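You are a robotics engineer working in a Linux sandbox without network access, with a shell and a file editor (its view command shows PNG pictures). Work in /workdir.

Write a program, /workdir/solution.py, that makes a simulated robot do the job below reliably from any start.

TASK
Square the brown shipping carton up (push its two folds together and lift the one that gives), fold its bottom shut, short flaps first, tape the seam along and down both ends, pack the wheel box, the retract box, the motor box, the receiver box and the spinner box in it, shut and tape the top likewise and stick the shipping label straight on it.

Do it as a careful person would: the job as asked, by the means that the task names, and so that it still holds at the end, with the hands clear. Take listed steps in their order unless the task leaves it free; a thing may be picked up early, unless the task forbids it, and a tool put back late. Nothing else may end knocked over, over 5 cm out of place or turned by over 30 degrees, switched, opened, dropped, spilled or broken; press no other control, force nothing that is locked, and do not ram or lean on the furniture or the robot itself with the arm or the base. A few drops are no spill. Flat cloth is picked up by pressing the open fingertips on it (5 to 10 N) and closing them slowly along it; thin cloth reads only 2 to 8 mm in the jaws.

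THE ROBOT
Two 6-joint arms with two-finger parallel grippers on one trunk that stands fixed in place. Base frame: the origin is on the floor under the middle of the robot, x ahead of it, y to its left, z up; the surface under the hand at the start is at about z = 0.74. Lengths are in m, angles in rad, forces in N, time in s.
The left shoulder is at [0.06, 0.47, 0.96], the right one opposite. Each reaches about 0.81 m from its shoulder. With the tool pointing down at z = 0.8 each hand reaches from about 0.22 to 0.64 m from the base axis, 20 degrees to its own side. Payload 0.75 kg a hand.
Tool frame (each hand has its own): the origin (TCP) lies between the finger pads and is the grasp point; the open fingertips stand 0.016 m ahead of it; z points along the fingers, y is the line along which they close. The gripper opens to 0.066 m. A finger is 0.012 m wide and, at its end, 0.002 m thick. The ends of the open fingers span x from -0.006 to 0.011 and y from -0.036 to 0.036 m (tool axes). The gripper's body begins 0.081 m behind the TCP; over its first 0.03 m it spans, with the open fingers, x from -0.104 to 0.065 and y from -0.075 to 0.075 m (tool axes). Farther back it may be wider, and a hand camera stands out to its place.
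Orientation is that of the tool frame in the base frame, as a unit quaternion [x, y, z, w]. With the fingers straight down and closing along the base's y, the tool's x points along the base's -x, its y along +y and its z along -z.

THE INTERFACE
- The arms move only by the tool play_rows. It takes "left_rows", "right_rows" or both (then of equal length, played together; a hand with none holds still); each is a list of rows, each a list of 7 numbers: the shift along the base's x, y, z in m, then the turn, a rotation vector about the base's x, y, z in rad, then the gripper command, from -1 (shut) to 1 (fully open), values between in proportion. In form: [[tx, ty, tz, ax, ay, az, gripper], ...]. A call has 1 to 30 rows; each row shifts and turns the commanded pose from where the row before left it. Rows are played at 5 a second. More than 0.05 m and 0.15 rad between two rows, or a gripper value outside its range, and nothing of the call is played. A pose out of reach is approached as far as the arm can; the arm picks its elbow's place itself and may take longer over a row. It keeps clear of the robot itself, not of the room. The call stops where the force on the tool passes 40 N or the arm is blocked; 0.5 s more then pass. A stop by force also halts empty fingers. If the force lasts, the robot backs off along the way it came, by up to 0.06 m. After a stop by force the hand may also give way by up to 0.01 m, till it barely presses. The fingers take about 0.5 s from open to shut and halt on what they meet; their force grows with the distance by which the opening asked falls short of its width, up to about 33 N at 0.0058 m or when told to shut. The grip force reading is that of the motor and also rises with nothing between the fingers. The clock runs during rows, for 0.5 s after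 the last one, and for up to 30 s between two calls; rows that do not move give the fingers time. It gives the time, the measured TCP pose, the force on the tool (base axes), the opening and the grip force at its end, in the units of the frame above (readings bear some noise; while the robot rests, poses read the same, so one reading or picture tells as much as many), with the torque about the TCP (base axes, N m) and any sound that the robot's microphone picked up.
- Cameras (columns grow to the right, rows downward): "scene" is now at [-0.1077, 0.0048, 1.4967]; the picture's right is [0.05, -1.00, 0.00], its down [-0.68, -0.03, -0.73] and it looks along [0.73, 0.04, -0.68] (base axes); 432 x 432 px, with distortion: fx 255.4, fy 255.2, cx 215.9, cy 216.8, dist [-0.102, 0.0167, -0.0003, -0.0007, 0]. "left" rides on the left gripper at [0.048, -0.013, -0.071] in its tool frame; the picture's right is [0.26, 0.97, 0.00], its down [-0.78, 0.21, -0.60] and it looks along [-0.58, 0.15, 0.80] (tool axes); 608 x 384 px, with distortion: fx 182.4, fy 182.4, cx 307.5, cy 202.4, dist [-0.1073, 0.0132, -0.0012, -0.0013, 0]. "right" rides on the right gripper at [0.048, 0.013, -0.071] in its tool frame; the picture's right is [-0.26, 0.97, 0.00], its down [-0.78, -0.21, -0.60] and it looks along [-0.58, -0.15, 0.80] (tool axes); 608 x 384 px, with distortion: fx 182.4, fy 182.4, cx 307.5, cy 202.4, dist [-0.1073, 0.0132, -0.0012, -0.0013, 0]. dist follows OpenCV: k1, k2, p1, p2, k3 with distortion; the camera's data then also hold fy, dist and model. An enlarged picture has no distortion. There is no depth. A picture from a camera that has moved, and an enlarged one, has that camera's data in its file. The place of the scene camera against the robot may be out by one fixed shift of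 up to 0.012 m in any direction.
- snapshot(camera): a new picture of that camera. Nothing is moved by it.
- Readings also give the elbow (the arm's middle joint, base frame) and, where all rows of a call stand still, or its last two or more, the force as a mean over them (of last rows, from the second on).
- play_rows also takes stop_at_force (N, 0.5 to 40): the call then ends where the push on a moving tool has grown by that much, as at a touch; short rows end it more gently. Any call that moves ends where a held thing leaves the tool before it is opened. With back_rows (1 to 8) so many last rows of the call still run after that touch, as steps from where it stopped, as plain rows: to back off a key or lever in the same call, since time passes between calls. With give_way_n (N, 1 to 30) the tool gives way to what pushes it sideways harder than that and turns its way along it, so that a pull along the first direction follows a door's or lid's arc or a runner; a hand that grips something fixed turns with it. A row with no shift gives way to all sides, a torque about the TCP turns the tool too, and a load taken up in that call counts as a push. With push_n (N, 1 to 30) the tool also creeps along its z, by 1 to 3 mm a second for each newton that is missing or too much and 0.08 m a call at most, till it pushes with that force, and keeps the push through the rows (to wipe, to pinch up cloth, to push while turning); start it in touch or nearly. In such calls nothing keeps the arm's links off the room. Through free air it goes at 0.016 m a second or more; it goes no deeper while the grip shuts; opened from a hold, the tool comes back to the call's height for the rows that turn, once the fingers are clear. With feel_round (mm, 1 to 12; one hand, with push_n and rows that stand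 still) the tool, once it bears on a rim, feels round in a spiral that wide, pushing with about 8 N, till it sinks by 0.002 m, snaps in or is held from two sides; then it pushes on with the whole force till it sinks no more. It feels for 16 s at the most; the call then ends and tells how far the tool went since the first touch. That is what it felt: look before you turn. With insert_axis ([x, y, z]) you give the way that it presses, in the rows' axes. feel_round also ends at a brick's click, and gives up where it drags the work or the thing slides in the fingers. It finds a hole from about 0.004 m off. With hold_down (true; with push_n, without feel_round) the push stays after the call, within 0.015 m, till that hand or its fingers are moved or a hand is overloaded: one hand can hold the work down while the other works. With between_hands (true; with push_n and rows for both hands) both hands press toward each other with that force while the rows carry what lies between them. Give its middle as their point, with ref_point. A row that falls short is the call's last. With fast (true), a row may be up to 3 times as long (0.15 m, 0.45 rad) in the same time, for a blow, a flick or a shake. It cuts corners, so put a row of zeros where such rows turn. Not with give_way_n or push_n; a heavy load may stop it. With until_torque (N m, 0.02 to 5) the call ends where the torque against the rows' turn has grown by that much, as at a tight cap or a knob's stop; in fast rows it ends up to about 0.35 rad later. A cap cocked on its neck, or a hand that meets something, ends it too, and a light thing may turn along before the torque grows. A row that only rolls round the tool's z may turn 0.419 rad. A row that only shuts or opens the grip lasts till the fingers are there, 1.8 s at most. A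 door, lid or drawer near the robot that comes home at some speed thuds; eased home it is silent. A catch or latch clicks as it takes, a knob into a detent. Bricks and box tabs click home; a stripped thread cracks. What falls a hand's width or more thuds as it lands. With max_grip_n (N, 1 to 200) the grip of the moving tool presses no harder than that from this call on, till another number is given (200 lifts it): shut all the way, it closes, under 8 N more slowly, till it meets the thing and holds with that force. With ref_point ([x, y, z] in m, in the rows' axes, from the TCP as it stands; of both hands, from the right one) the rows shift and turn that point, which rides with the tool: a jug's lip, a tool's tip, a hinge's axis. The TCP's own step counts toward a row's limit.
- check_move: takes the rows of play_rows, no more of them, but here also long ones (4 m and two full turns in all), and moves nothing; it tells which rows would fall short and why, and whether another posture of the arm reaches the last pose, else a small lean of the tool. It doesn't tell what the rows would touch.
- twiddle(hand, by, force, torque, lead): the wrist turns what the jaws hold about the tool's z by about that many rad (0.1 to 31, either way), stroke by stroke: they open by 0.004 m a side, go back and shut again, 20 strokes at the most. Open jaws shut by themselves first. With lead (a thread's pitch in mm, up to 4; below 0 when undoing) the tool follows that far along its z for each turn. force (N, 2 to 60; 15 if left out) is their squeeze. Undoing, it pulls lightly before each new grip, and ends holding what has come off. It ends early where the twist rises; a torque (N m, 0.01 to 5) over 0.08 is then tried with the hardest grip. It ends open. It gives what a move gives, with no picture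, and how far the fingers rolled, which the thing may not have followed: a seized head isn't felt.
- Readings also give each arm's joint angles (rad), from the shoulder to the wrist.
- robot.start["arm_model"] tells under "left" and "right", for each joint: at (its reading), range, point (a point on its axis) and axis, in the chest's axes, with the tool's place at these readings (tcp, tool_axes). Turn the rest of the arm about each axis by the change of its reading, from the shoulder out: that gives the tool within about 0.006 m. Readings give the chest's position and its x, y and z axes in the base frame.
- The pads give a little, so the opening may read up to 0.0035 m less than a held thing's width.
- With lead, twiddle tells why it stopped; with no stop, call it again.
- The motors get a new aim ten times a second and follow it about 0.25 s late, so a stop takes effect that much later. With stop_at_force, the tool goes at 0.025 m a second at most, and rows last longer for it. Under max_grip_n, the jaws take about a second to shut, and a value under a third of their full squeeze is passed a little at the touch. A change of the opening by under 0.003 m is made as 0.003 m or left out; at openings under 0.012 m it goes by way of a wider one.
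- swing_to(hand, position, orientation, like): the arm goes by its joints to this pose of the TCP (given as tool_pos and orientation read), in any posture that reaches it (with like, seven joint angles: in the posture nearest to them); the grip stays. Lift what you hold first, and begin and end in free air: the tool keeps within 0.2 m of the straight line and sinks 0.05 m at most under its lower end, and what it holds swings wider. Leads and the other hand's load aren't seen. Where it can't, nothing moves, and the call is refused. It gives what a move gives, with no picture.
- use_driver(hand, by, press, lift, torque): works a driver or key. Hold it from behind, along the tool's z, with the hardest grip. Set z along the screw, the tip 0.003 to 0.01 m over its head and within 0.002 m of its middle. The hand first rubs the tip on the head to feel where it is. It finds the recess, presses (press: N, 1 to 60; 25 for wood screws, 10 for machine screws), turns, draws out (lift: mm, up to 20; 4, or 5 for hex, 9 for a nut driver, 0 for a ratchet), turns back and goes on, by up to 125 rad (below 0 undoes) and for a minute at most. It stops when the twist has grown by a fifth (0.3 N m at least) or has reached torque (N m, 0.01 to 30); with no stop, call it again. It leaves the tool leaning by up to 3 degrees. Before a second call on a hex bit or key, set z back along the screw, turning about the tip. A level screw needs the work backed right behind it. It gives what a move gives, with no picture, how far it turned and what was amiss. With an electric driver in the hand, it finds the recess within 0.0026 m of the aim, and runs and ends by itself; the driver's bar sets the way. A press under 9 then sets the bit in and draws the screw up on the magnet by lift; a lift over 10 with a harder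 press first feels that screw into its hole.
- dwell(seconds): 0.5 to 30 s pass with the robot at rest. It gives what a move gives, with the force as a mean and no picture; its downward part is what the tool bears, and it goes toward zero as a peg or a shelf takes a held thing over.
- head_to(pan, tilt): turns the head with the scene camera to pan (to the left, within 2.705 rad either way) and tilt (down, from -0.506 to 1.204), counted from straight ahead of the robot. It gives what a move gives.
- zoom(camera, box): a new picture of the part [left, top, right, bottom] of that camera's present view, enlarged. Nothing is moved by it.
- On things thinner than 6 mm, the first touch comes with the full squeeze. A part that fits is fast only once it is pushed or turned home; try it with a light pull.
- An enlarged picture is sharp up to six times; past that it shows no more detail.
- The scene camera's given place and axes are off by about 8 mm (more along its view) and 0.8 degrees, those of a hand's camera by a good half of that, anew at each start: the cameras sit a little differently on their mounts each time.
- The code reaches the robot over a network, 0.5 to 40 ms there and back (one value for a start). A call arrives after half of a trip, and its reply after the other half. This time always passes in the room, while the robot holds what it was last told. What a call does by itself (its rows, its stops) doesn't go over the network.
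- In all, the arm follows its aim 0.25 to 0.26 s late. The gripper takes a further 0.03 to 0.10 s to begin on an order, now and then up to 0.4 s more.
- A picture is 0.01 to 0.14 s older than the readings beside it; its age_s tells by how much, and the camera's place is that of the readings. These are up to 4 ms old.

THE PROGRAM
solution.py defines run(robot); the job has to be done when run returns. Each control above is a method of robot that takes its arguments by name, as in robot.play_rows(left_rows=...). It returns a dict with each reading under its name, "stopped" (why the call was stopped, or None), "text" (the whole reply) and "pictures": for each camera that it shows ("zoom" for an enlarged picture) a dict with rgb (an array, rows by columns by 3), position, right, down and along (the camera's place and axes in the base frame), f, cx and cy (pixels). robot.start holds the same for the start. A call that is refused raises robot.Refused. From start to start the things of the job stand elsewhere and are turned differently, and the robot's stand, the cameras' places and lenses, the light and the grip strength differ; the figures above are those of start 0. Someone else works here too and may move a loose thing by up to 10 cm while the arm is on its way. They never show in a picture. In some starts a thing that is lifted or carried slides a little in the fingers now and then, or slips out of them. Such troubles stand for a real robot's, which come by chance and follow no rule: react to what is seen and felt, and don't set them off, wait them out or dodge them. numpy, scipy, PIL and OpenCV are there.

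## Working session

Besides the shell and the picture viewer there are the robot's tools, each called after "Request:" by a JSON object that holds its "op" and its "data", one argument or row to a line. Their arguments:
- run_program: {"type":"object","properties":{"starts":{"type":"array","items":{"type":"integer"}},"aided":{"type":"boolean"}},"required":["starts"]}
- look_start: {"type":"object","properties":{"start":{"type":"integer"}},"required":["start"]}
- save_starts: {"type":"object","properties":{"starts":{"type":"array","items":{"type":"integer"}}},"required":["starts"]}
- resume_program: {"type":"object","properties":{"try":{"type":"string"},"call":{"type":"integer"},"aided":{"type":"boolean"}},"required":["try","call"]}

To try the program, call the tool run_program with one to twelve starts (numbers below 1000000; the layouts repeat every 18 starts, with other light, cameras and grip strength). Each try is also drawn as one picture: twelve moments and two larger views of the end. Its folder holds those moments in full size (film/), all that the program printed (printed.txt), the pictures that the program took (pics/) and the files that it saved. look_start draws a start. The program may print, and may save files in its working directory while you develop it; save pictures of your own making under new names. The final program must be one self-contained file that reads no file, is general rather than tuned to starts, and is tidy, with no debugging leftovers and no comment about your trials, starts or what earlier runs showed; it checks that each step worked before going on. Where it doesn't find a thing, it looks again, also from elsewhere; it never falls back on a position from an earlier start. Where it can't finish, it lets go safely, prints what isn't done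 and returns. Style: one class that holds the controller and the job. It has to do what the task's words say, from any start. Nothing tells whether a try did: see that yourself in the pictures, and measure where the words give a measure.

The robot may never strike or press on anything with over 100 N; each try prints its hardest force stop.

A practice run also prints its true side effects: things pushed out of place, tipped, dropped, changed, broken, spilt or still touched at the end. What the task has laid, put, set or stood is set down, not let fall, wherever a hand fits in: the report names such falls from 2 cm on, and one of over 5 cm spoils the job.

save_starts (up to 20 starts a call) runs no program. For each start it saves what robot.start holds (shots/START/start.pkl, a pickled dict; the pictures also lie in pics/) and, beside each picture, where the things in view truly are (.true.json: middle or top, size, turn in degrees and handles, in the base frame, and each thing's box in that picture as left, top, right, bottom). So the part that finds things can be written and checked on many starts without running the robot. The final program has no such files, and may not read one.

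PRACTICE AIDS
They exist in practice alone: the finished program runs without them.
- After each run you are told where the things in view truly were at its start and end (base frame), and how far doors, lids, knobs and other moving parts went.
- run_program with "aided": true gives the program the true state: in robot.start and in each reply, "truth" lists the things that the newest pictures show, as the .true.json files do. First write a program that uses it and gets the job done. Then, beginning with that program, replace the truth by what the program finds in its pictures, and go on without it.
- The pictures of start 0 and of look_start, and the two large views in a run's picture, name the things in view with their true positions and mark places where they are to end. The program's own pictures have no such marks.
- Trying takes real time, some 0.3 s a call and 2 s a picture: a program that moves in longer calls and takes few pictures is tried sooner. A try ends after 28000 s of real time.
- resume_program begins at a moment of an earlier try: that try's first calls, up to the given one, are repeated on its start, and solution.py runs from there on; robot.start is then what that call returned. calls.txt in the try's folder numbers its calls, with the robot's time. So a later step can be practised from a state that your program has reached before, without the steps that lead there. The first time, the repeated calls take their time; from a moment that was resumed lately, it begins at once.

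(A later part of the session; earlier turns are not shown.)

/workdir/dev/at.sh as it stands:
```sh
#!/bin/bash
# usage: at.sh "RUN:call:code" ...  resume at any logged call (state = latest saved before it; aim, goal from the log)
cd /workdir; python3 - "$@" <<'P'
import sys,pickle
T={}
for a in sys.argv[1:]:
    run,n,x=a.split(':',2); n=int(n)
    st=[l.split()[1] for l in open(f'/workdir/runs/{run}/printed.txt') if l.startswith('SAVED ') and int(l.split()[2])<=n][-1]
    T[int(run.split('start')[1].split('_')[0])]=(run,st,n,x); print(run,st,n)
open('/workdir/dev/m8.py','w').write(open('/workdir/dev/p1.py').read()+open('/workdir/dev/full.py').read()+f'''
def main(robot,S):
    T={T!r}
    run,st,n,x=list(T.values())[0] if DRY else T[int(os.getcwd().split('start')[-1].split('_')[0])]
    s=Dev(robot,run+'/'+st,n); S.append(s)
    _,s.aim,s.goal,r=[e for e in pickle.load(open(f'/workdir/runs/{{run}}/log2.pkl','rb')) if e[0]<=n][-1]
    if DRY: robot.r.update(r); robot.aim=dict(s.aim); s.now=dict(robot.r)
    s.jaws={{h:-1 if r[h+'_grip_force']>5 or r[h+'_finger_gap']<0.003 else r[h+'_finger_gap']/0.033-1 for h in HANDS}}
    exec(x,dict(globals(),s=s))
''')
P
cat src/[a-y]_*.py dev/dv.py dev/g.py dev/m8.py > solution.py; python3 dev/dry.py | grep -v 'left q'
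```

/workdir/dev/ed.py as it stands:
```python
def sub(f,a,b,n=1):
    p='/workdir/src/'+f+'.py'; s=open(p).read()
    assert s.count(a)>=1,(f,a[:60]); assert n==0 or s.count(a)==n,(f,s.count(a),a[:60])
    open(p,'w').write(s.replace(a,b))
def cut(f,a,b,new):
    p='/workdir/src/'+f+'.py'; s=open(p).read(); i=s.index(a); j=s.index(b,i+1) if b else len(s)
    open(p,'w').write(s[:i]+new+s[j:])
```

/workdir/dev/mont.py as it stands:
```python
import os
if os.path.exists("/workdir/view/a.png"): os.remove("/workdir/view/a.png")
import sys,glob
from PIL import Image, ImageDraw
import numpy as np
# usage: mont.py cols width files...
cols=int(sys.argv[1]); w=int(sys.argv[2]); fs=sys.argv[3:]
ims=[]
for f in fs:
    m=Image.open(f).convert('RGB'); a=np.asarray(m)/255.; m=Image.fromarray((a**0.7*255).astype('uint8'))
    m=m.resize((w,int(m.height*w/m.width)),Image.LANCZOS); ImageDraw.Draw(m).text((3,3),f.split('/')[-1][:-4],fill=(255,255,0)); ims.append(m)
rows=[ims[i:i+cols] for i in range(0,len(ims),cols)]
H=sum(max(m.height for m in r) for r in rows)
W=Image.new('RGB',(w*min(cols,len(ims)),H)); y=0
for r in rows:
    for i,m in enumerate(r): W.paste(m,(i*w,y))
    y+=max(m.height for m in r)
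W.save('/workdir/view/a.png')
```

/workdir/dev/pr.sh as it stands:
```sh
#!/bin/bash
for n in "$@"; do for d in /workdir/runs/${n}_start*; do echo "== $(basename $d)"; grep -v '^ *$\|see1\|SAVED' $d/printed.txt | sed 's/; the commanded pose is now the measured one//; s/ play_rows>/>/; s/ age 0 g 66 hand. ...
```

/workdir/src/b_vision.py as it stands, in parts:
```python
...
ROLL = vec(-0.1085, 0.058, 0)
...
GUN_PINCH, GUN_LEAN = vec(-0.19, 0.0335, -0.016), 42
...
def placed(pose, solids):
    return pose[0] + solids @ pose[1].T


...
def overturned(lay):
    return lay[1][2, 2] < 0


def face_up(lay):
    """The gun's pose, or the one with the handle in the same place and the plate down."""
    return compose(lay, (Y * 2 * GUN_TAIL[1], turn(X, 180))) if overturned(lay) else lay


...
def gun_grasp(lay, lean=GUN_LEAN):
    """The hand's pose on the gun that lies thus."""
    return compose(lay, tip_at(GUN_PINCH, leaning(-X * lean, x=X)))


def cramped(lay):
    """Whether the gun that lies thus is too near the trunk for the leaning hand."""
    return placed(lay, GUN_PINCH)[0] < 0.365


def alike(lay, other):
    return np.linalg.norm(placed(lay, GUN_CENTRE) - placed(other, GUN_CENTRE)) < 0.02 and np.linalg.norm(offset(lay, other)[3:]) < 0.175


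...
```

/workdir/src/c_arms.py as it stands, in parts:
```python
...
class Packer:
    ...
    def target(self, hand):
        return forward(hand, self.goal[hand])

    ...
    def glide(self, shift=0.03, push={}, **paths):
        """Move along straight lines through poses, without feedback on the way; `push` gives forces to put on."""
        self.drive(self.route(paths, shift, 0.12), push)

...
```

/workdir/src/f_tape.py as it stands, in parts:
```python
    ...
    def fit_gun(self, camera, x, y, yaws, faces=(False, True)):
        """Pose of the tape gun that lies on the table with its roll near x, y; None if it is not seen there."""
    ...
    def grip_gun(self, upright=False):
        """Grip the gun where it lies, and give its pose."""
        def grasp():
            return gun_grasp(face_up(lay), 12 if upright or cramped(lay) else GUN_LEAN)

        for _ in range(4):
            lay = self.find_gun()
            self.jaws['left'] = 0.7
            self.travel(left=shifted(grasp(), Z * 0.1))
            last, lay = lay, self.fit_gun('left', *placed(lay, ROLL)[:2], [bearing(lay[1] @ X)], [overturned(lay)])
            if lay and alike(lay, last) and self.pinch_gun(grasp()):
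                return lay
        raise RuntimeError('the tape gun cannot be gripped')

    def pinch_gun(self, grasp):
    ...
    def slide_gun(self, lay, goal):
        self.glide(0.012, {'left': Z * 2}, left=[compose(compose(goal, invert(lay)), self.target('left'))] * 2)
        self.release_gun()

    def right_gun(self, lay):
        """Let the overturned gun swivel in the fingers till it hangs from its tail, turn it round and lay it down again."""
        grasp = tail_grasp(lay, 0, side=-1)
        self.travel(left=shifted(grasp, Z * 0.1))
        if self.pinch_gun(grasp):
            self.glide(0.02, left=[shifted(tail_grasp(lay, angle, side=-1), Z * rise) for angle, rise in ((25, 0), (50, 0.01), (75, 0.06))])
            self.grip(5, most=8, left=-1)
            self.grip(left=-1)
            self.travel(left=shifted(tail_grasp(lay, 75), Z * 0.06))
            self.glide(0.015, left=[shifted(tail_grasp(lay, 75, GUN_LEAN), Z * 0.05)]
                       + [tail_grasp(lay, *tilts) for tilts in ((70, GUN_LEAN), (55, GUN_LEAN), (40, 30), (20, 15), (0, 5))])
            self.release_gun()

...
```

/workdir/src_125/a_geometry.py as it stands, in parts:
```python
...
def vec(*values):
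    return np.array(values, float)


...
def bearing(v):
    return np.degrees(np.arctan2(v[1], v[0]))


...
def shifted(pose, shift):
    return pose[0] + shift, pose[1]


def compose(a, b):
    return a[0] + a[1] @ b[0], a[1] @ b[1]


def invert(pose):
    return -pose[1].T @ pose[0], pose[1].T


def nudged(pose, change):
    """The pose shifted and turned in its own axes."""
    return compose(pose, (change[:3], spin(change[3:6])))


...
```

View /workdir/view/a.png

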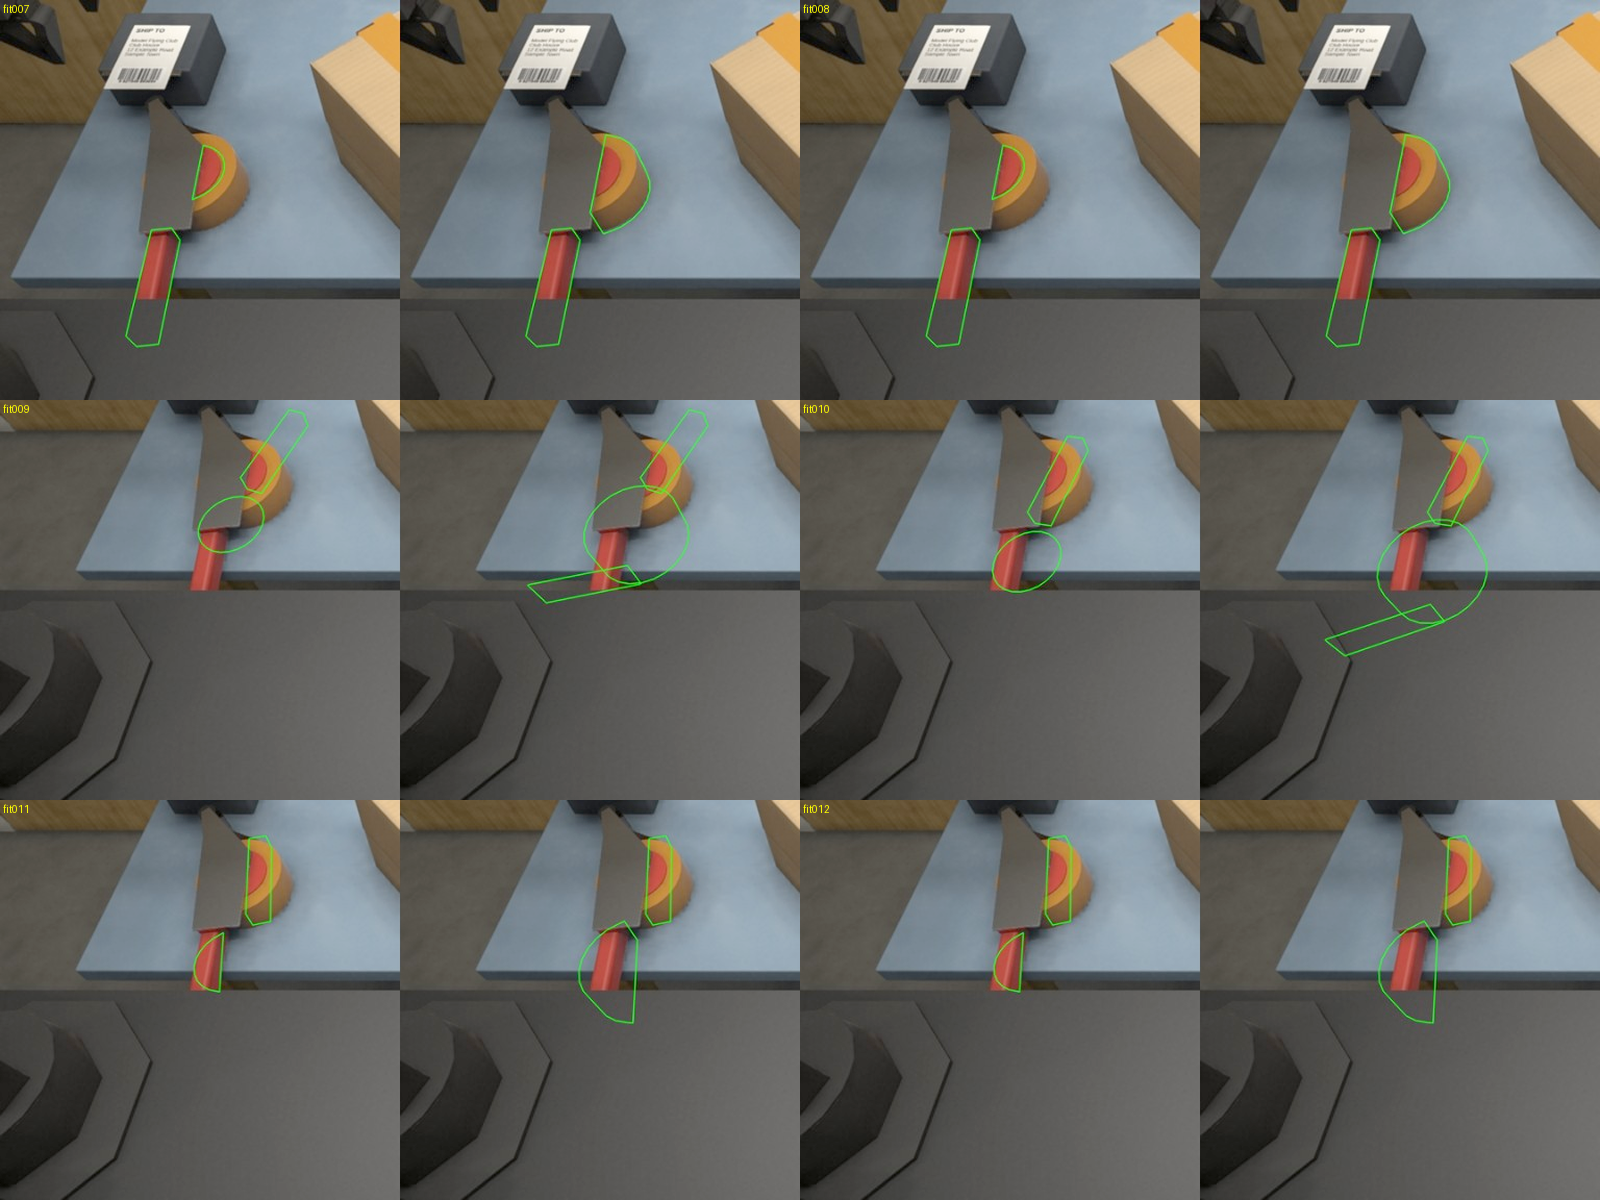

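```bash
cd /workdir && python3 - <<'E'
from PIL import Image
import glob
for f in sorted(glob.glob('runs/127_start89/fit*.jpg'))[14:20]: print(f,Image.open(f).size)
E
python3 dev/mont.py 2 700 $(ls runs/127_start89/fit*.jpg | sed -n '17,18p')
```

```text
runs/127_start89/fit015.jpg (768, 384)
runs/127_start89/fit016.jpg (768, 384)
runs/127_start89/fit017.jpg (1216, 384)
runs/127_start89/fit018.jpg (1216, 384)
runs/127_start89/fit019.jpg (768, 384)
runs/127_start89/fit020.jpg (768, 384)
```

View /workdir/view/a.png

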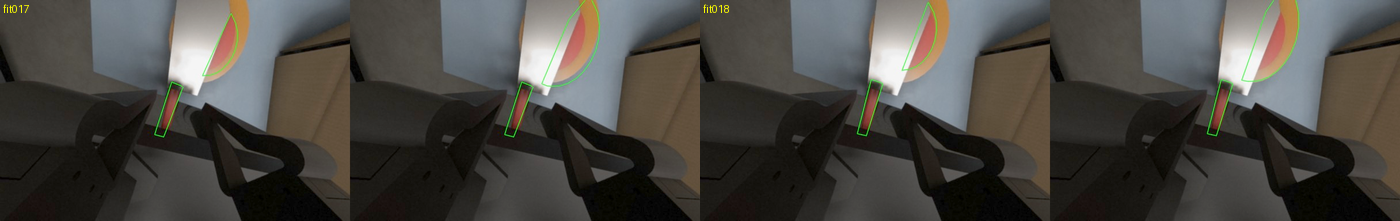

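```bash
cd /workdir && python3 - <<'E'
exec(open('dev/ed.py').read())
sub('f_tape',"""            last, lay = lay, self.fit_gun('left', *placed(lay, ROLL)[:2], [bearing(lay[1] @ X)], [overturned(lay)])
            if lay and alike(lay, last) and self.pinch_gun(grasp()):
""","""            last, lay = lay, lay if overturned(lay) else self.fit_gun('left', *placed(lay, ROLL)[:2], [bearing(lay[1] @ X)], [False])
            if lay and alike(lay, last) and self.pinch_gun(grasp()):
""")
E
bash dev/at.sh "125_start89:263:$(cat /tmp/c.txt)"
```

```text
125_start89 10hold 263
dry ok 19
```

Request:
{"op": "resume_program", "data": {
  "try": "125_start89",
  "call": 263,
  "aided": true
}}

```text
start 89: the program ran to its end; ended at 346 s after 17 calls; force stops 0; side effects: tape gun is still touched; picture: runs/128_start89/film.png
truly, at the start (base frame, m): wheel box middle [0.505, -0.445, 0.755], turned -90.0 degrees; brown shipping carton inside top [0.415, 0.075, 0.828], turned -86.0 degrees; retract box middle [0.636, -0.419, 0.756], turned -150.0 degrees; motor box middle [0.294, -0.353, 0.76], turned -139.0 degrees; receiver box middle [0.66, -0.156, 0.752], turned -22.0 degrees; spinner box middle [0.678, -0.291, 0.761], turned 34.0 degrees; shipping label middle [0.52, 0.465, 0.815], turned -90.0 degrees; brown shipping carton left bottom flap middle [0.368, 0.107, 0.749], turned to 0.0 degrees (shut 90.0, open 0.0); brown shipping carton front bottom flap middle [0.366, 0.072, 0.742], turned to 0.0 degrees (shut 90.0, open 0.0); brown shipping carton left wall middle [0.457, 0.113, 0.749], turned to 2.0 degrees (shut 90.0, open 0.0); brown shipping carton back bottom flap middle [0.377, -0.097, 0.752], turned to 0.0 degrees (shut 90.0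, open 0.0); brown shipping carton right bottom flap middle [0.383, -0.132, 0.745], turned to -0.0 degrees (shut 90.0, open 0.0); brown shipping carton left top flap middle [0.547, 0.119, 0.749], turned to 0.0 degrees (shut 90.0, open 0.0); brown shipping carton back wall middle [0.471, -0.091, 0.752], turned to 178.0 degrees (shut 90.0, open 0.0); brown shipping carton front top flap middle [0.553, 0.084, 0.742], turned to 0.0 degrees (shut 90.0, open 0.0); red tape gun middle [0.454, 0.33, 0.769], turned 0.0 degrees
truly, at the end (base frame, m): brown shipping carton middle [0.314, 0.132, 0.876], turned -139.0 degrees; wheel box middle [0.505, -0.445, 0.755], turned -90.0 degrees; brown shipping carton inside top [0.372, 0.067, 0.921], turned -139.0 degrees; retract box middle [0.636, -0.419, 0.756], turned -150.0 degrees; motor box middle [0.294, -0.353, 0.76], turned -139.0 degrees; receiver box middle [0.66, -0.156, 0.752], turned -22.0 degrees; spinner box middle [0.678, -0.291, 0.761], turned 34.0 degrees; shipping label middle [0.52, 0.465, 0.815], turned -90.0 degrees; red tape gun middle [0.32, 0.375, 0.767], turned 5.0 degrees; brown shipping carton front top flap middle [0.315, 0.131, 0.783], turned to 1.7 degrees (shut 90.0, open 0.0); label feeder middle [0.546, 0.465, 0.777], turned -90.0 degrees; brown shipping carton left top flap middle [0.466, 0.15, 0.787], turned to -1.1 degrees (shut 90.0, open 0.0); brown shipping carton left wall middle [0.466, 0.149, 0.876], turned to 92.1 degrees (shut 90.0, open 0.0); brown shipping carton front bottom flap middle [0.343, 0.1, 0.927], turned to 89.9 degrees (shut 90.0, open 0.0); brown shipping carton left bottom flap middle [0.434, 0.12, 0.923], turned to 90.6 degrees (shut 90.0, open 0.0); brown shipping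 carton right bottom flap middle [0.314, 0.019, 0.922], turned to 92.2 degrees (shut 90.0, open 0.0)
truly, parts that move: brown shipping carton left bottom flap turns from 90 (shut) to 0 (open) degrees: 0 at the start, 0 to 90.6 on the way, 90.6 at the end; brown shipping carton front bottom flap turns from 90 (shut) to 0 (open) degrees: 0 at the start, 0 to 89.9 on the way, 89.9 at the end; brown shipping carton left wall turns from 90 (shut) to 0 (open) degrees: 2 at the start, 2 to 92.1 on the way, 92.1 at the end; brown shipping carton back bottom flap turns from 90 (shut) to 0 (open) degrees: 0 at the start, 0 to 90.2 on the way, 90.2 at the end; brown shipping carton right bottom flap turns from 90 (shut) to 0 (open) degrees: -0 at the start, -0 to 92.2 on the way, 92.2 at the end; brown shipping carton left top flap turns from 90 (shut) to 0 (open) degrees: 0 at the start, -1.1 to 0 on the way, -1.1 at the end; brown shipping carton back wall turns from 90 (shut) to 0 (open) degrees: 178 at the start, 178 to 178 on the way, 178 at the end; brown shipping carton front top flap turns from 90 (shut) to 0 (open) degrees: 0 at the start, 0 to 1.7 on the way, 1.7 at the end
```

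```bash
cd /workdir && bash dev/pr.sh 128
```

```text
== 128_start89
[196] travel hand 330,380,1056 g 66 gun 317,375,767 tilt 174 yaw 6 age 0
[201] travel hand 330,380,1057 g 66 gun 317,375,767 tilt 174 yaw 6 age 0
[206] travel hand 268,382,863 g 56 gun 317,375,767 tilt 174 yaw 6 age 0
[208] glide hand 268,383,809 g 56 gun 317,375,767 tilt 174 yaw 6 age 0
  <211> left hand OOR: row 1 (row 1: the arm would meet the robot's body; short by 0.004 m and 0.0 rad)
e 1295, in pinch_gun
    self.glide(shift, left=shifted(grasp, Z * rise))
    ~~~~~~~~~~^^^^^^^^^^^^^^^^^^^^^^^^^^^^^^^^^^^^^^
  File "solution.py", line 2047, in g
    r=f(*a,**k); note(name); return r
  File "solution.py", line 568, in glide
    self.drive(self.route(paths, shift, 0.12), push)
    ~~~~~~~~~~^^^^^^^^^^^^^^^^^^^^^^^^^^^^^^^^^^^^^^
  File "solution.py", line 551, in drive
    raise RuntimeError(f'a move was cut short ({reason})')
RuntimeError: a move was cut short (out of reach)
```

```bash
cd /workdir && python3 - <<'E'
exec(open('dev/ed.py').read())
sub('f_tape',"""            return gun_grasp(face_up(lay), 12 if upright or cramped(lay) else GUN_LEAN)
""","""            clear_of_trunk = np.clip(500 * (placed(lay, GUN_PINCH)[0] - 0.275), -12, 12)
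            return gun_grasp(face_up(lay), clear_of_trunk if upright or cramped(lay) else GUN_LEAN)
""")
sub('f_tape',"(20, 15), (0, 5))])","(20, 15), (0, 0))])")
E
bash dev/at.sh "125_start89:263:$(cat /tmp/c.txt)"
```

```text
125_start89 10hold 263
dry ok 19
```

Request:
{"op": "resume_program", "data": {
  "try": "125_start89",
  "call": 263,
  "aided": true
}}

```text
start 89: the program ran to its end; ended at 347 s after 17 calls; force stops 1, the hardest at 40 N; side effects: tape gun is still touched; picture: runs/129_start89/film.png
truly, at the start (base frame, m): wheel box middle [0.505, -0.445, 0.755], turned -90.0 degrees; brown shipping carton inside top [0.415, 0.075, 0.828], turned -86.0 degrees; retract box middle [0.636, -0.419, 0.756], turned -150.0 degrees; motor box middle [0.294, -0.353, 0.76], turned -139.0 degrees; receiver box middle [0.66, -0.156, 0.752], turned -22.0 degrees; spinner box middle [0.678, -0.291, 0.761], turned 34.0 degrees; shipping label middle [0.52, 0.465, 0.815], turned -90.0 degrees; brown shipping carton left bottom flap middle [0.368, 0.107, 0.749], turned to 0.0 degrees (shut 90.0, open 0.0); brown shipping carton front bottom flap middle [0.366, 0.072, 0.742], turned to 0.0 degrees (shut 90.0, open 0.0); brown shipping carton left wall middle [0.457, 0.113, 0.749], turned to 2.0 degrees (shut 90.0, open 0.0); brown shipping carton back bottom flap middle [0.377, -0.097, 0.752], turned to 0.0 degrees (shut 90.0, open 0.0); brown shipping carton right bottom flap middle [0.383, -0.132, 0.745], turned to -0.0 degrees (shut 90.0, open 0.0); brown shipping carton left top flap middle [0.547, 0.119, 0.749], turned to 0.0 degrees (shut 90.0, open 0.0); brown shipping carton back wall middle [0.471, -0.091, 0.752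], turned to 178.0 degrees (shut 90.0, open 0.0); brown shipping carton front top flap middle [0.553, 0.084, 0.742], turned to 0.0 degrees (shut 90.0, open 0.0); red tape gun middle [0.454, 0.33, 0.769], turned 0.0 degrees
truly, at the end (base frame, m): brown shipping carton middle [0.314, 0.132, 0.876], turned -139.0 degrees; wheel box middle [0.505, -0.445, 0.755], turned -90.0 degrees; brown shipping carton inside top [0.372, 0.067, 0.921], turned -139.0 degrees; retract box middle [0.636, -0.419, 0.756], turned -150.0 degrees; motor box middle [0.294, -0.353, 0.76], turned -139.0 degrees; receiver box middle [0.66, -0.156, 0.752], turned -22.0 degrees; spinner box middle [0.678, -0.291, 0.761], turned 34.0 degrees; shipping label middle [0.52, 0.465, 0.815], turned -90.0 degrees; red tape gun middle [0.321, 0.375, 0.767], turned 5.0 degrees; brown shipping carton front top flap middle [0.315, 0.131, 0.783], turned to 1.7 degrees (shut 90.0, open 0.0); label feeder middle [0.546, 0.465, 0.777], turned -90.0 degrees; brown shipping carton left top flap middle [0.466, 0.15, 0.787], turned to -1.1 degrees (shut 90.0, open 0.0); brown shipping carton left wall middle [0.466, 0.149, 0.876], turned to 92.1 degrees (shut 90.0, open 0.0); brown shipping carton front bottom flap middle [0.343, 0.1, 0.927], turned to 89.9 degrees (shut 90.0, open 0.0); brown shipping carton left bottom flap middle [0.434, 0.12, 0.923], turned to 90.6 degrees (shut 90.0, open 0.0); brown shipping carton right bottom flap middle [0.314, 0.019, 0.922], turned to 92.2 degrees (shut 90.0, open 0.0)
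truly, parts that move: brown shipping carton left bottom flap turns from 90 (shut) to 0 (open) degrees: 0 at the start, 0 to 90.6 on the way, 90.6 at the end; brown shipping carton front bottom flap turns from 90 (shut) to 0 (open) degrees: 0 at the start, 0 to 89.9 on the way, 89.9 at the end; brown shipping carton left wall turns from 90 (shut) to 0 (open) degrees: 2 at the start, 2 to 92.1 on the way, 92.1 at the end; brown shipping carton back bottom flap turns from 90 (shut) to 0 (open) degrees: 0 at the start, 0 to 90.2 on the way, 90.2 at the end; brown shipping carton right bottom flap turns from 90 (shut) to 0 (open) degrees: -0 at the start, -0 to 92.2 on the way, 92.2 at the end; brown shipping carton left top flap turns from 90 (shut) to 0 (open) degrees: 0 at the start, -1.1 to 0 on the way, -1.1 at the end; brown shipping carton back wall turns from 90 (shut) to 0 (open) degrees: 178 at the start, 178 to 178 on the way, 178 at the end; brown shipping carton front top flap turns from 90 (shut) to 0 (open) degrees: 0 at the start, 0 to 1.7 on the way, 1.7 at the end
```

```bash
cd /workdir && bash dev/pr.sh 129
```

```text
== 129_start89
[196] travel hand 330,380,1056 g 66 gun 317,375,767 tilt 174 yaw 6 age 0
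[201] travel hand 329,380,1056 g 66 gun 317,375,767 tilt 174 yaw 6 age 0
[206] travel hand 272,382,864 g 56 gun 317,375,767 tilt 174 yaw 6 age 0
[208] glide hand 271,383,809 g 56 gun 317,375,766 tilt 174 yaw 5 age 0
  <211> stopped in row 3 (left hand): the force on the tool passed its limit at 40 N
, line 2048, in g
    r=f(*a,**k); note(name); return r
  File "solution.py", line 568, in glide
    self.drive(self.route(paths, shift, 0.12), push)
    ~~~~~~~~~~^^^^^^^^^^^^^^^^^^^^^^^^^^^^^^^^^^^^^^
  File "solution.py", line 551, in drive
    raise RuntimeError(f'a move was cut short ({reason})')
RuntimeError: a move was cut short (stopped in row 3 (left hand): the force on the tool passed its limit at 40 N)
```

```bash
cd /workdir && python3 - <<'E'
exec(open('dev/ed.py').read())
sub('f_tape',"""            return gun_grasp(face_up(lay), clear_of_trunk if upright or cramped(lay) else GUN_LEAN)
""","""            pose = gun_grasp(face_up(lay), clear_of_trunk if upright or cramped(lay) else GUN_LEAN)
            return nudged(pose, vec(-0.012, 0, 0, 0, 0, np.pi)) if overturned(lay) else pose
""")
E
bash dev/at.sh "125_start89:263:$(cat /tmp/c.txt)"
```

```text
125_start89 10hold 263
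dry ok 19
```

Request:
{"op": "resume_program", "data": {
  "try": "125_start89",
  "call": 263,
  "aided": true
}}

```text
start 89: the program ran to its end; ended at 350 s after 21 calls; force stops 1, the hardest at 43 N; side effects: tape gun is still touched; picture: runs/130_start89/film.png
truly, at the start (base frame, m): wheel box middle [0.505, -0.445, 0.755], turned -90.0 degrees; brown shipping carton inside top [0.415, 0.075, 0.828], turned -86.0 degrees; retract box middle [0.636, -0.419, 0.756], turned -150.0 degrees; motor box middle [0.294, -0.353, 0.76], turned -139.0 degrees; receiver box middle [0.66, -0.156, 0.752], turned -22.0 degrees; spinner box middle [0.678, -0.291, 0.761], turned 34.0 degrees; shipping label middle [0.52, 0.465, 0.815], turned -90.0 degrees; brown shipping carton left bottom flap middle [0.368, 0.107, 0.749], turned to 0.0 degrees (shut 90.0, open 0.0); brown shipping carton front bottom flap middle [0.366, 0.072, 0.742], turned to 0.0 degrees (shut 90.0, open 0.0); brown shipping carton left wall middle [0.457, 0.113, 0.749], turned to 2.0 degrees (shut 90.0, open 0.0); brown shipping carton back bottom flap middle [0.377, -0.097, 0.752], turned to 0.0 degrees (shut 90.0, open 0.0); brown shipping carton right bottom flap middle [0.383, -0.132, 0.745], turned to -0.0 degrees (shut 90.0, open 0.0); brown shipping carton left top flap middle [0.547, 0.119, 0.749], turned to 0.0 degrees (shut 90.0, open 0.0); brown shipping carton back wall middle [0.471, -0.091, 0.752], turned to 178.0 degrees (shut 90.0, open 0.0); brown shipping carton front top flap middle [0.553, 0.084, 0.742], turned to 0.0 degrees (shut 90.0, open 0.0); red tape gun middle [0.454, 0.33, 0.769], turned 0.0 degrees
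truly, at the end (base frame, m): brown shipping carton middle [0.314, 0.132, 0.876], turned -139.0 degrees; wheel box middle [0.505, -0.445, 0.755], turned -90.0 degrees; brown shipping carton inside top [0.372, 0.067, 0.921], turned -139.0 degrees; retract box middle [0.636, -0.419, 0.756], turned -150.0 degrees; motor box middle [0.294, -0.353, 0.76], turned -139.0 degrees; receiver box middle [0.66, -0.156, 0.752], turned -22.0 degrees; spinner box middle [0.678, -0.291, 0.761], turned 34.0 degrees; shipping label middle [0.523, 0.464, 0.815], turned -88.0 degrees; red tape gun middle [0.354, 0.341, 0.767], turned 9.0 degrees; brown shipping carton front top flap middle [0.315, 0.131, 0.783], turned to 1.7 degrees (shut 90.0, open 0.0); brown shipping carton left top flap middle [0.466, 0.15, 0.787], turned to -1.1 degrees (shut 90.0, open 0.0); label feeder middle [0.549, 0.465, 0.777], turned -88.0 degrees; brown shipping carton left wall middle [0.466, 0.149, 0.876], turned to 92.1 degrees (shut 90.0, open 0.0); brown shipping carton front bottom flap middle [0.343, 0.1, 0.927], turned to 89.9 degrees (shut 90.0, open 0.0); brown shipping carton left bottom flap middle [0.434, 0.12, 0.923], turned to 90.6 degrees (shut 90.0, open 0.0); brown shipping carton right top flap middle [0.283, -0.011, 0.787], turned to 0.7 degrees (shut 90.0, open 0.0)
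truly, parts that move: brown shipping carton left bottom flap turns from 90 (shut) to 0 (open) degrees: 0 at the start, 0 to 90.6 on the way, 90.6 at the end; brown shipping carton front bottom flap turns from 90 (shut) to 0 (open) degrees: 0 at the start, 0 to 89.9 on the way, 89.9 at the end; brown shipping carton left wall turns from 90 (shut) to 0 (open) degrees: 2 at the start, 2 to 92.1 on the way, 92.1 at the end; brown shipping carton back bottom flap turns from 90 (shut) to 0 (open) degrees: 0 at the start, 0 to 90.2 on the way, 90.2 at the end; brown shipping carton right bottom flap turns from 90 (shut) to 0 (open) degrees: -0 at the start, -0 to 92.2 on the way, 92.2 at the end; brown shipping carton left top flap turns from 90 (shut) to 0 (open) degrees: 0 at the start, -1.1 to 0 on the way, -1.1 at the end; brown shipping carton back wall turns from 90 (shut) to 0 (open) degrees: 178 at the start, 178 to 178 on the way, 178 at the end; brown shipping carton front top flap turns from 90 (shut) to 0 (open) degrees: 0 at the start, 0 to 1.7 on the way, 1.7 at the end
```

```bash
cd /workdir && bash dev/pr.sh 130
```

```text
== 130_start89
[196] travel hand 330,380,1056 g 66 gun 317,375,767 tilt 174 yaw 6 age 0
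[201] travel hand 330,380,1057 g 66 gun 317,375,767 tilt 174 yaw 6 age 0
[206] travel hand 260,380,864 g 56 gun 317,375,767 tilt 174 yaw 6 age 0
[208] glide hand 259,381,810 g 56 gun 317,375,767 tilt 174 yaw 6 age 0
[212] glide hand 260,380,769 g 56 gun 317,375,766 tilt 174 yaw 6 age 0
[214] grip hand 259,381,768 g 22 gun 318,374,767 tilt 175 yaw 8 age 0
  <215> stopped in row 7 (left hand): the force on the tool passed its limit at 43 N
*dict(k,left=p)); note(name)
    ~^^^^^^^^^^^^^^^^^^^^^
  File "solution.py", line 568, in glide
    self.drive(self.route(paths, shift, 0.12), push)
    ~~~~~~~~~~^^^^^^^^^^^^^^^^^^^^^^^^^^^^^^^^^^^^^^
  File "solution.py", line 551, in drive
    raise RuntimeError(f'a move was cut short ({reason})')
RuntimeError: a move was cut short (stopped in row 7 (left hand): the force on the tool passed its limit at 43 N)
```

```bash
cd /workdir && python3 - <<'E'
exec(open('dev/ed.py').read())
sub('f_tape',"""        self.glide(0.012, {'left': Z * 2}, left=[compose(compose(goal, invert(lay)), self.target('left'))] * 2)
""","""        \"\"\"Sideways first, so as to pass between the carton and the label's feeder.\"\"\"
        end = compose(compose(goal, invert(lay)), self.target('left'))
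        self.glide(0.012, {'left': Z * 2}, left=[shifted(end, X * (self.target('left')[0] - end[0])), end, end])
""")
E
bash dev/at.sh "125_start89:263:$(cat /tmp/c.txt)"
```

```text
125_start89 10hold 263
dry ok 19
```

Request:
{"op": "resume_program", "data": {
  "try": "125_start89",
  "call": 263,
  "aided": true
}}

```text
start 89: the program ran to its end; ended at 420 s after 111 calls; force stops 0; side effects: none; picture: runs/131_start89/film.png
truly, at the start (base frame, m): wheel box middle [0.505, -0.445, 0.755], turned -90.0 degrees; brown shipping carton inside top [0.415, 0.075, 0.828], turned -86.0 degrees; retract box middle [0.636, -0.419, 0.756], turned -150.0 degrees; motor box middle [0.294, -0.353, 0.76], turned -139.0 degrees; receiver box middle [0.66, -0.156, 0.752], turned -22.0 degrees; spinner box middle [0.678, -0.291, 0.761], turned 34.0 degrees; shipping label middle [0.52, 0.465, 0.815], turned -90.0 degrees; brown shipping carton left bottom flap middle [0.368, 0.107, 0.749], turned to 0.0 degrees (shut 90.0, open 0.0); brown shipping carton front bottom flap middle [0.366, 0.072, 0.742], turned to 0.0 degrees (shut 90.0, open 0.0); brown shipping carton left wall middle [0.457, 0.113, 0.749], turned to 2.0 degrees (shut 90.0, open 0.0); brown shipping carton back bottom flap middle [0.377, -0.097, 0.752], turned to 0.0 degrees (shut 90.0, open 0.0); brown shipping carton right bottom flap middle [0.383, -0.132, 0.745], turned to -0.0 degrees (shut 90.0, open 0.0); brown shipping carton left top flap middle [0.547, 0.119, 0.749], turned to 0.0 degrees (shut 90.0, open 0.0); brown shipping carton back wall middle [0.471, -0.091, 0.752], turned to 178.0 degrees (shut 90.0, open 0.0); brown shipping carton front top flap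 middle [0.553, 0.084, 0.742], turned to 0.0 degrees (shut 90.0, open 0.0); red tape gun middle [0.454, 0.33, 0.769], turned 0.0 degrees
truly, at the end (base frame, m): brown shipping carton middle [0.314, 0.132, 0.876], turned -139.0 degrees; wheel box middle [0.505, -0.445, 0.755], turned -90.0 degrees; brown shipping carton inside top [0.372, 0.067, 0.921], turned -139.0 degrees; retract box middle [0.636, -0.419, 0.756], turned -150.0 degrees; motor box middle [0.294, -0.353, 0.76], turned -139.0 degrees; receiver box middle [0.66, -0.156, 0.752], turned -22.0 degrees; spinner box middle [0.678, -0.291, 0.761], turned 34.0 degrees; shipping label middle [0.52, 0.465, 0.815], turned -90.0 degrees; brown shipping carton front bottom flap middle [0.343, 0.1, 0.927], turned to 89.9 degrees (shut 90.0, open 0.0); brown shipping carton left bottom flap middle [0.434, 0.12, 0.923], turned to 90.6 degrees (shut 90.0, open 0.0); brown shipping carton left wall middle [0.466, 0.149, 0.876], turned to 92.1 degrees (shut 90.0, open 0.0); red tape gun middle [0.457, 0.324, 0.769], turned -1.0 degrees; label feeder middle [0.546, 0.465, 0.777], turned -90.0 degrees; brown shipping carton front top flap middle [0.315, 0.131, 0.783], turned to 1.7 degrees (shut 90.0, open 0.0); brown shipping carton back bottom flap middle [0.405, 0.039, 0.927], turned to 90.2 degrees (shut 90.0, open 0.0); brown shipping carton left top flap middle [0.466, 0.15, 0.787], turned to -1.1 degrees (shut 90.0, open 0.0)
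truly, parts that move: brown shipping carton left bottom flap turns from 90 (shut) to 0 (open) degrees: 0 at the start, 0 to 90.6 on the way, 90.6 at the end; brown shipping carton front bottom flap turns from 90 (shut) to 0 (open) degrees: 0 at the start, 0 to 89.9 on the way, 89.9 at the end; brown shipping carton left wall turns from 90 (shut) to 0 (open) degrees: 2 at the start, 2 to 92.1 on the way, 92.1 at the end; brown shipping carton back bottom flap turns from 90 (shut) to 0 (open) degrees: 0 at the start, 0 to 90.2 on the way, 90.2 at the end; brown shipping carton right bottom flap turns from 90 (shut) to 0 (open) degrees: -0 at the start, -0 to 92.2 on the way, 92.2 at the end; brown shipping carton left top flap turns from 90 (shut) to 0 (open) degrees: 0 at the start, -1.1 to 0 on the way, -1.1 at the end; brown shipping carton back wall turns from 90 (shut) to 0 (open) degrees: 178 at the start, 87.9 to 178 on the way, 87.9 at the end; brown shipping carton front top flap turns from 90 (shut) to 0 (open) degrees: 0 at the start, 0 to 1.7 on the way, 1.7 at the end
```

```bash
cd /workdir && bash dev/pr.sh 131
```

```text
== 131_start89
[196] travel hand 330,380,1056 g 66 gun 317,375,767 tilt 174 yaw 6 age 0
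[201] travel hand 330,380,1057 g 66 gun 317,375,767 tilt 174 yaw 6 age 0
[206] travel hand 260,379,864 g 56 gun 317,375,767 tilt 174 yaw 6 age 0
[208] glide hand 259,381,809 g 56 gun 317,375,767 tilt 174 yaw 6 age 0
[212] glide hand 258,381,768 g 56 gun 317,375,767 tilt 174 yaw 6 age 0
[216] grip hand 261,381,769 g 22 gun 319,372,767 tilt 175 yaw 7 age 0
[218] glide hand 263,314,768 g 22 gun 320,303,766 tilt 174 yaw 4 age 0
[220] glide hand 345,307,771 g 22 gun 400,290,767 tilt 176 yaw -1 age 0
[222] glide hand 345,307,771 g 22 gun 400,290,767 tilt 176 yaw -1 age 0
[224] grip hand 348,312,768 g 56 gun 403,287,767 tilt 175 yaw 5 age 0
[226] glide hand 345,313,793 g 56 gun 403,287,767 tilt 176 yaw 5 age 0
[228] glide hand 345,313,912 g 56 gun 403,287,767 tilt 176 yaw 5 age 0
[230] travel hand 295,313,867 g 56 gun 403,287,767 tilt 176 yaw 5 age 0
[232] glide hand 293,315,808 g 56 gun 403,287,767 tilt 176 yaw 5 age 0
[236] glide hand 295,310,769 g 56 gun 403,288,767 tilt 176 yaw 4 age 0
[238] grip hand 295,310,768 g 22 gun 403,291,767 tilt 176 yaw -2 age 0
[240] glide hand 327,316,869 g 22 gun 430,299,818 tilt 159 yaw 0 age 0
[242] glide hand 409,317,957 g 22 gun 486,300,864 tilt 134 yaw 0 age 0
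[244] glide hand 520,317,1045 g 21 gun 554,299,924 tilt 109 yaw -1 age 0
[246] grip hand 520,318,1046 g 22 gun 517,301,917 tilt 90 yaw 76 age 0
[248] grip hand 520,318,1045 g 22 gun 517,301,917 tilt 90 yaw 87 age 0
[250] travel hand 522,314,1052 g 22 gun 516,333,923 tilt 94 yaw 172 age 0
[252] glide hand 520,317,1033 g 22 gun 591,337,927 tilt 57 yaw 2 age 0
[254] glide hand 497,317,993 g 22 gun 560,335,882 tilt 62 yaw 1 age 0
[256] glide hand 432,316,967 g 22 gun 516,334,870 tilt 49 yaw 0 age 0
[258] glide hand 376,314,928 g 22 gun 478,335,849 tilt 36 yaw 1 age 0
[260] glide hand 320,314,851 g 22 gun 437,334,808 tilt 16 yaw 1 age 0
[262] glide hand 295,314,771 g 22 gun 414,334,773 tilt 6 yaw 0 age 0
[264] grip hand 293,314,764 g 56 gun 412,334,769 tilt 0 yaw 1 age 0
[266] glide hand 291,314,795 g 56 gun 412,334,769 tilt 0 yaw 1 age 0
[268] glide hand 294,314,912 g 56 gun 412,334,769 tilt 0 yaw 1 age 0
[270] travel hand 330,379,1052 g 66 gun 412,334,769 tilt 0 yaw 1 age 0
[274] travel hand 330,380,1053 g 66 gun 412,334,769 tilt 0 yaw 1 age 0
[278] travel hand 367,318,860 g 56 gun 412,334,769 tilt 0 yaw 1 age 0
[281] glide hand 364,315,806 g 56 gun 412,334,769 tilt 0 yaw 1 age 0
[285] glide hand 367,317,769 g 56 gun 412,334,769 tilt 0 yaw 1 age 0
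[288] grip hand 365,315,768 g 22 gun 412,333,769 tilt 0 yaw 1 age 0
[290] glide hand 368,314,768 g 22 gun 414,332,769 tilt 0 yaw 0 age 0
[292] glide hand 410,307,768 g 22 gun 457,324,769 tilt 0 yaw -1 age 0
[294] glide hand 411,307,768 g 22 gun 457,324,769 tilt 0 yaw -1 age 0
[296] grip hand 411,313,767 g 56 gun 457,324,769 tilt 0 yaw -1 age 0
[298] glide hand 407,316,789 g 56 gun 457,324,769 tilt 0 yaw -1 age 0
[300] glide hand 407,314,909 g 56 gun 457,324,769 tilt 0 yaw -1 age 0
[302] travel hand 329,380,1053 g 66 gun 457,324,769 tilt 0 yaw -1 age 0
```

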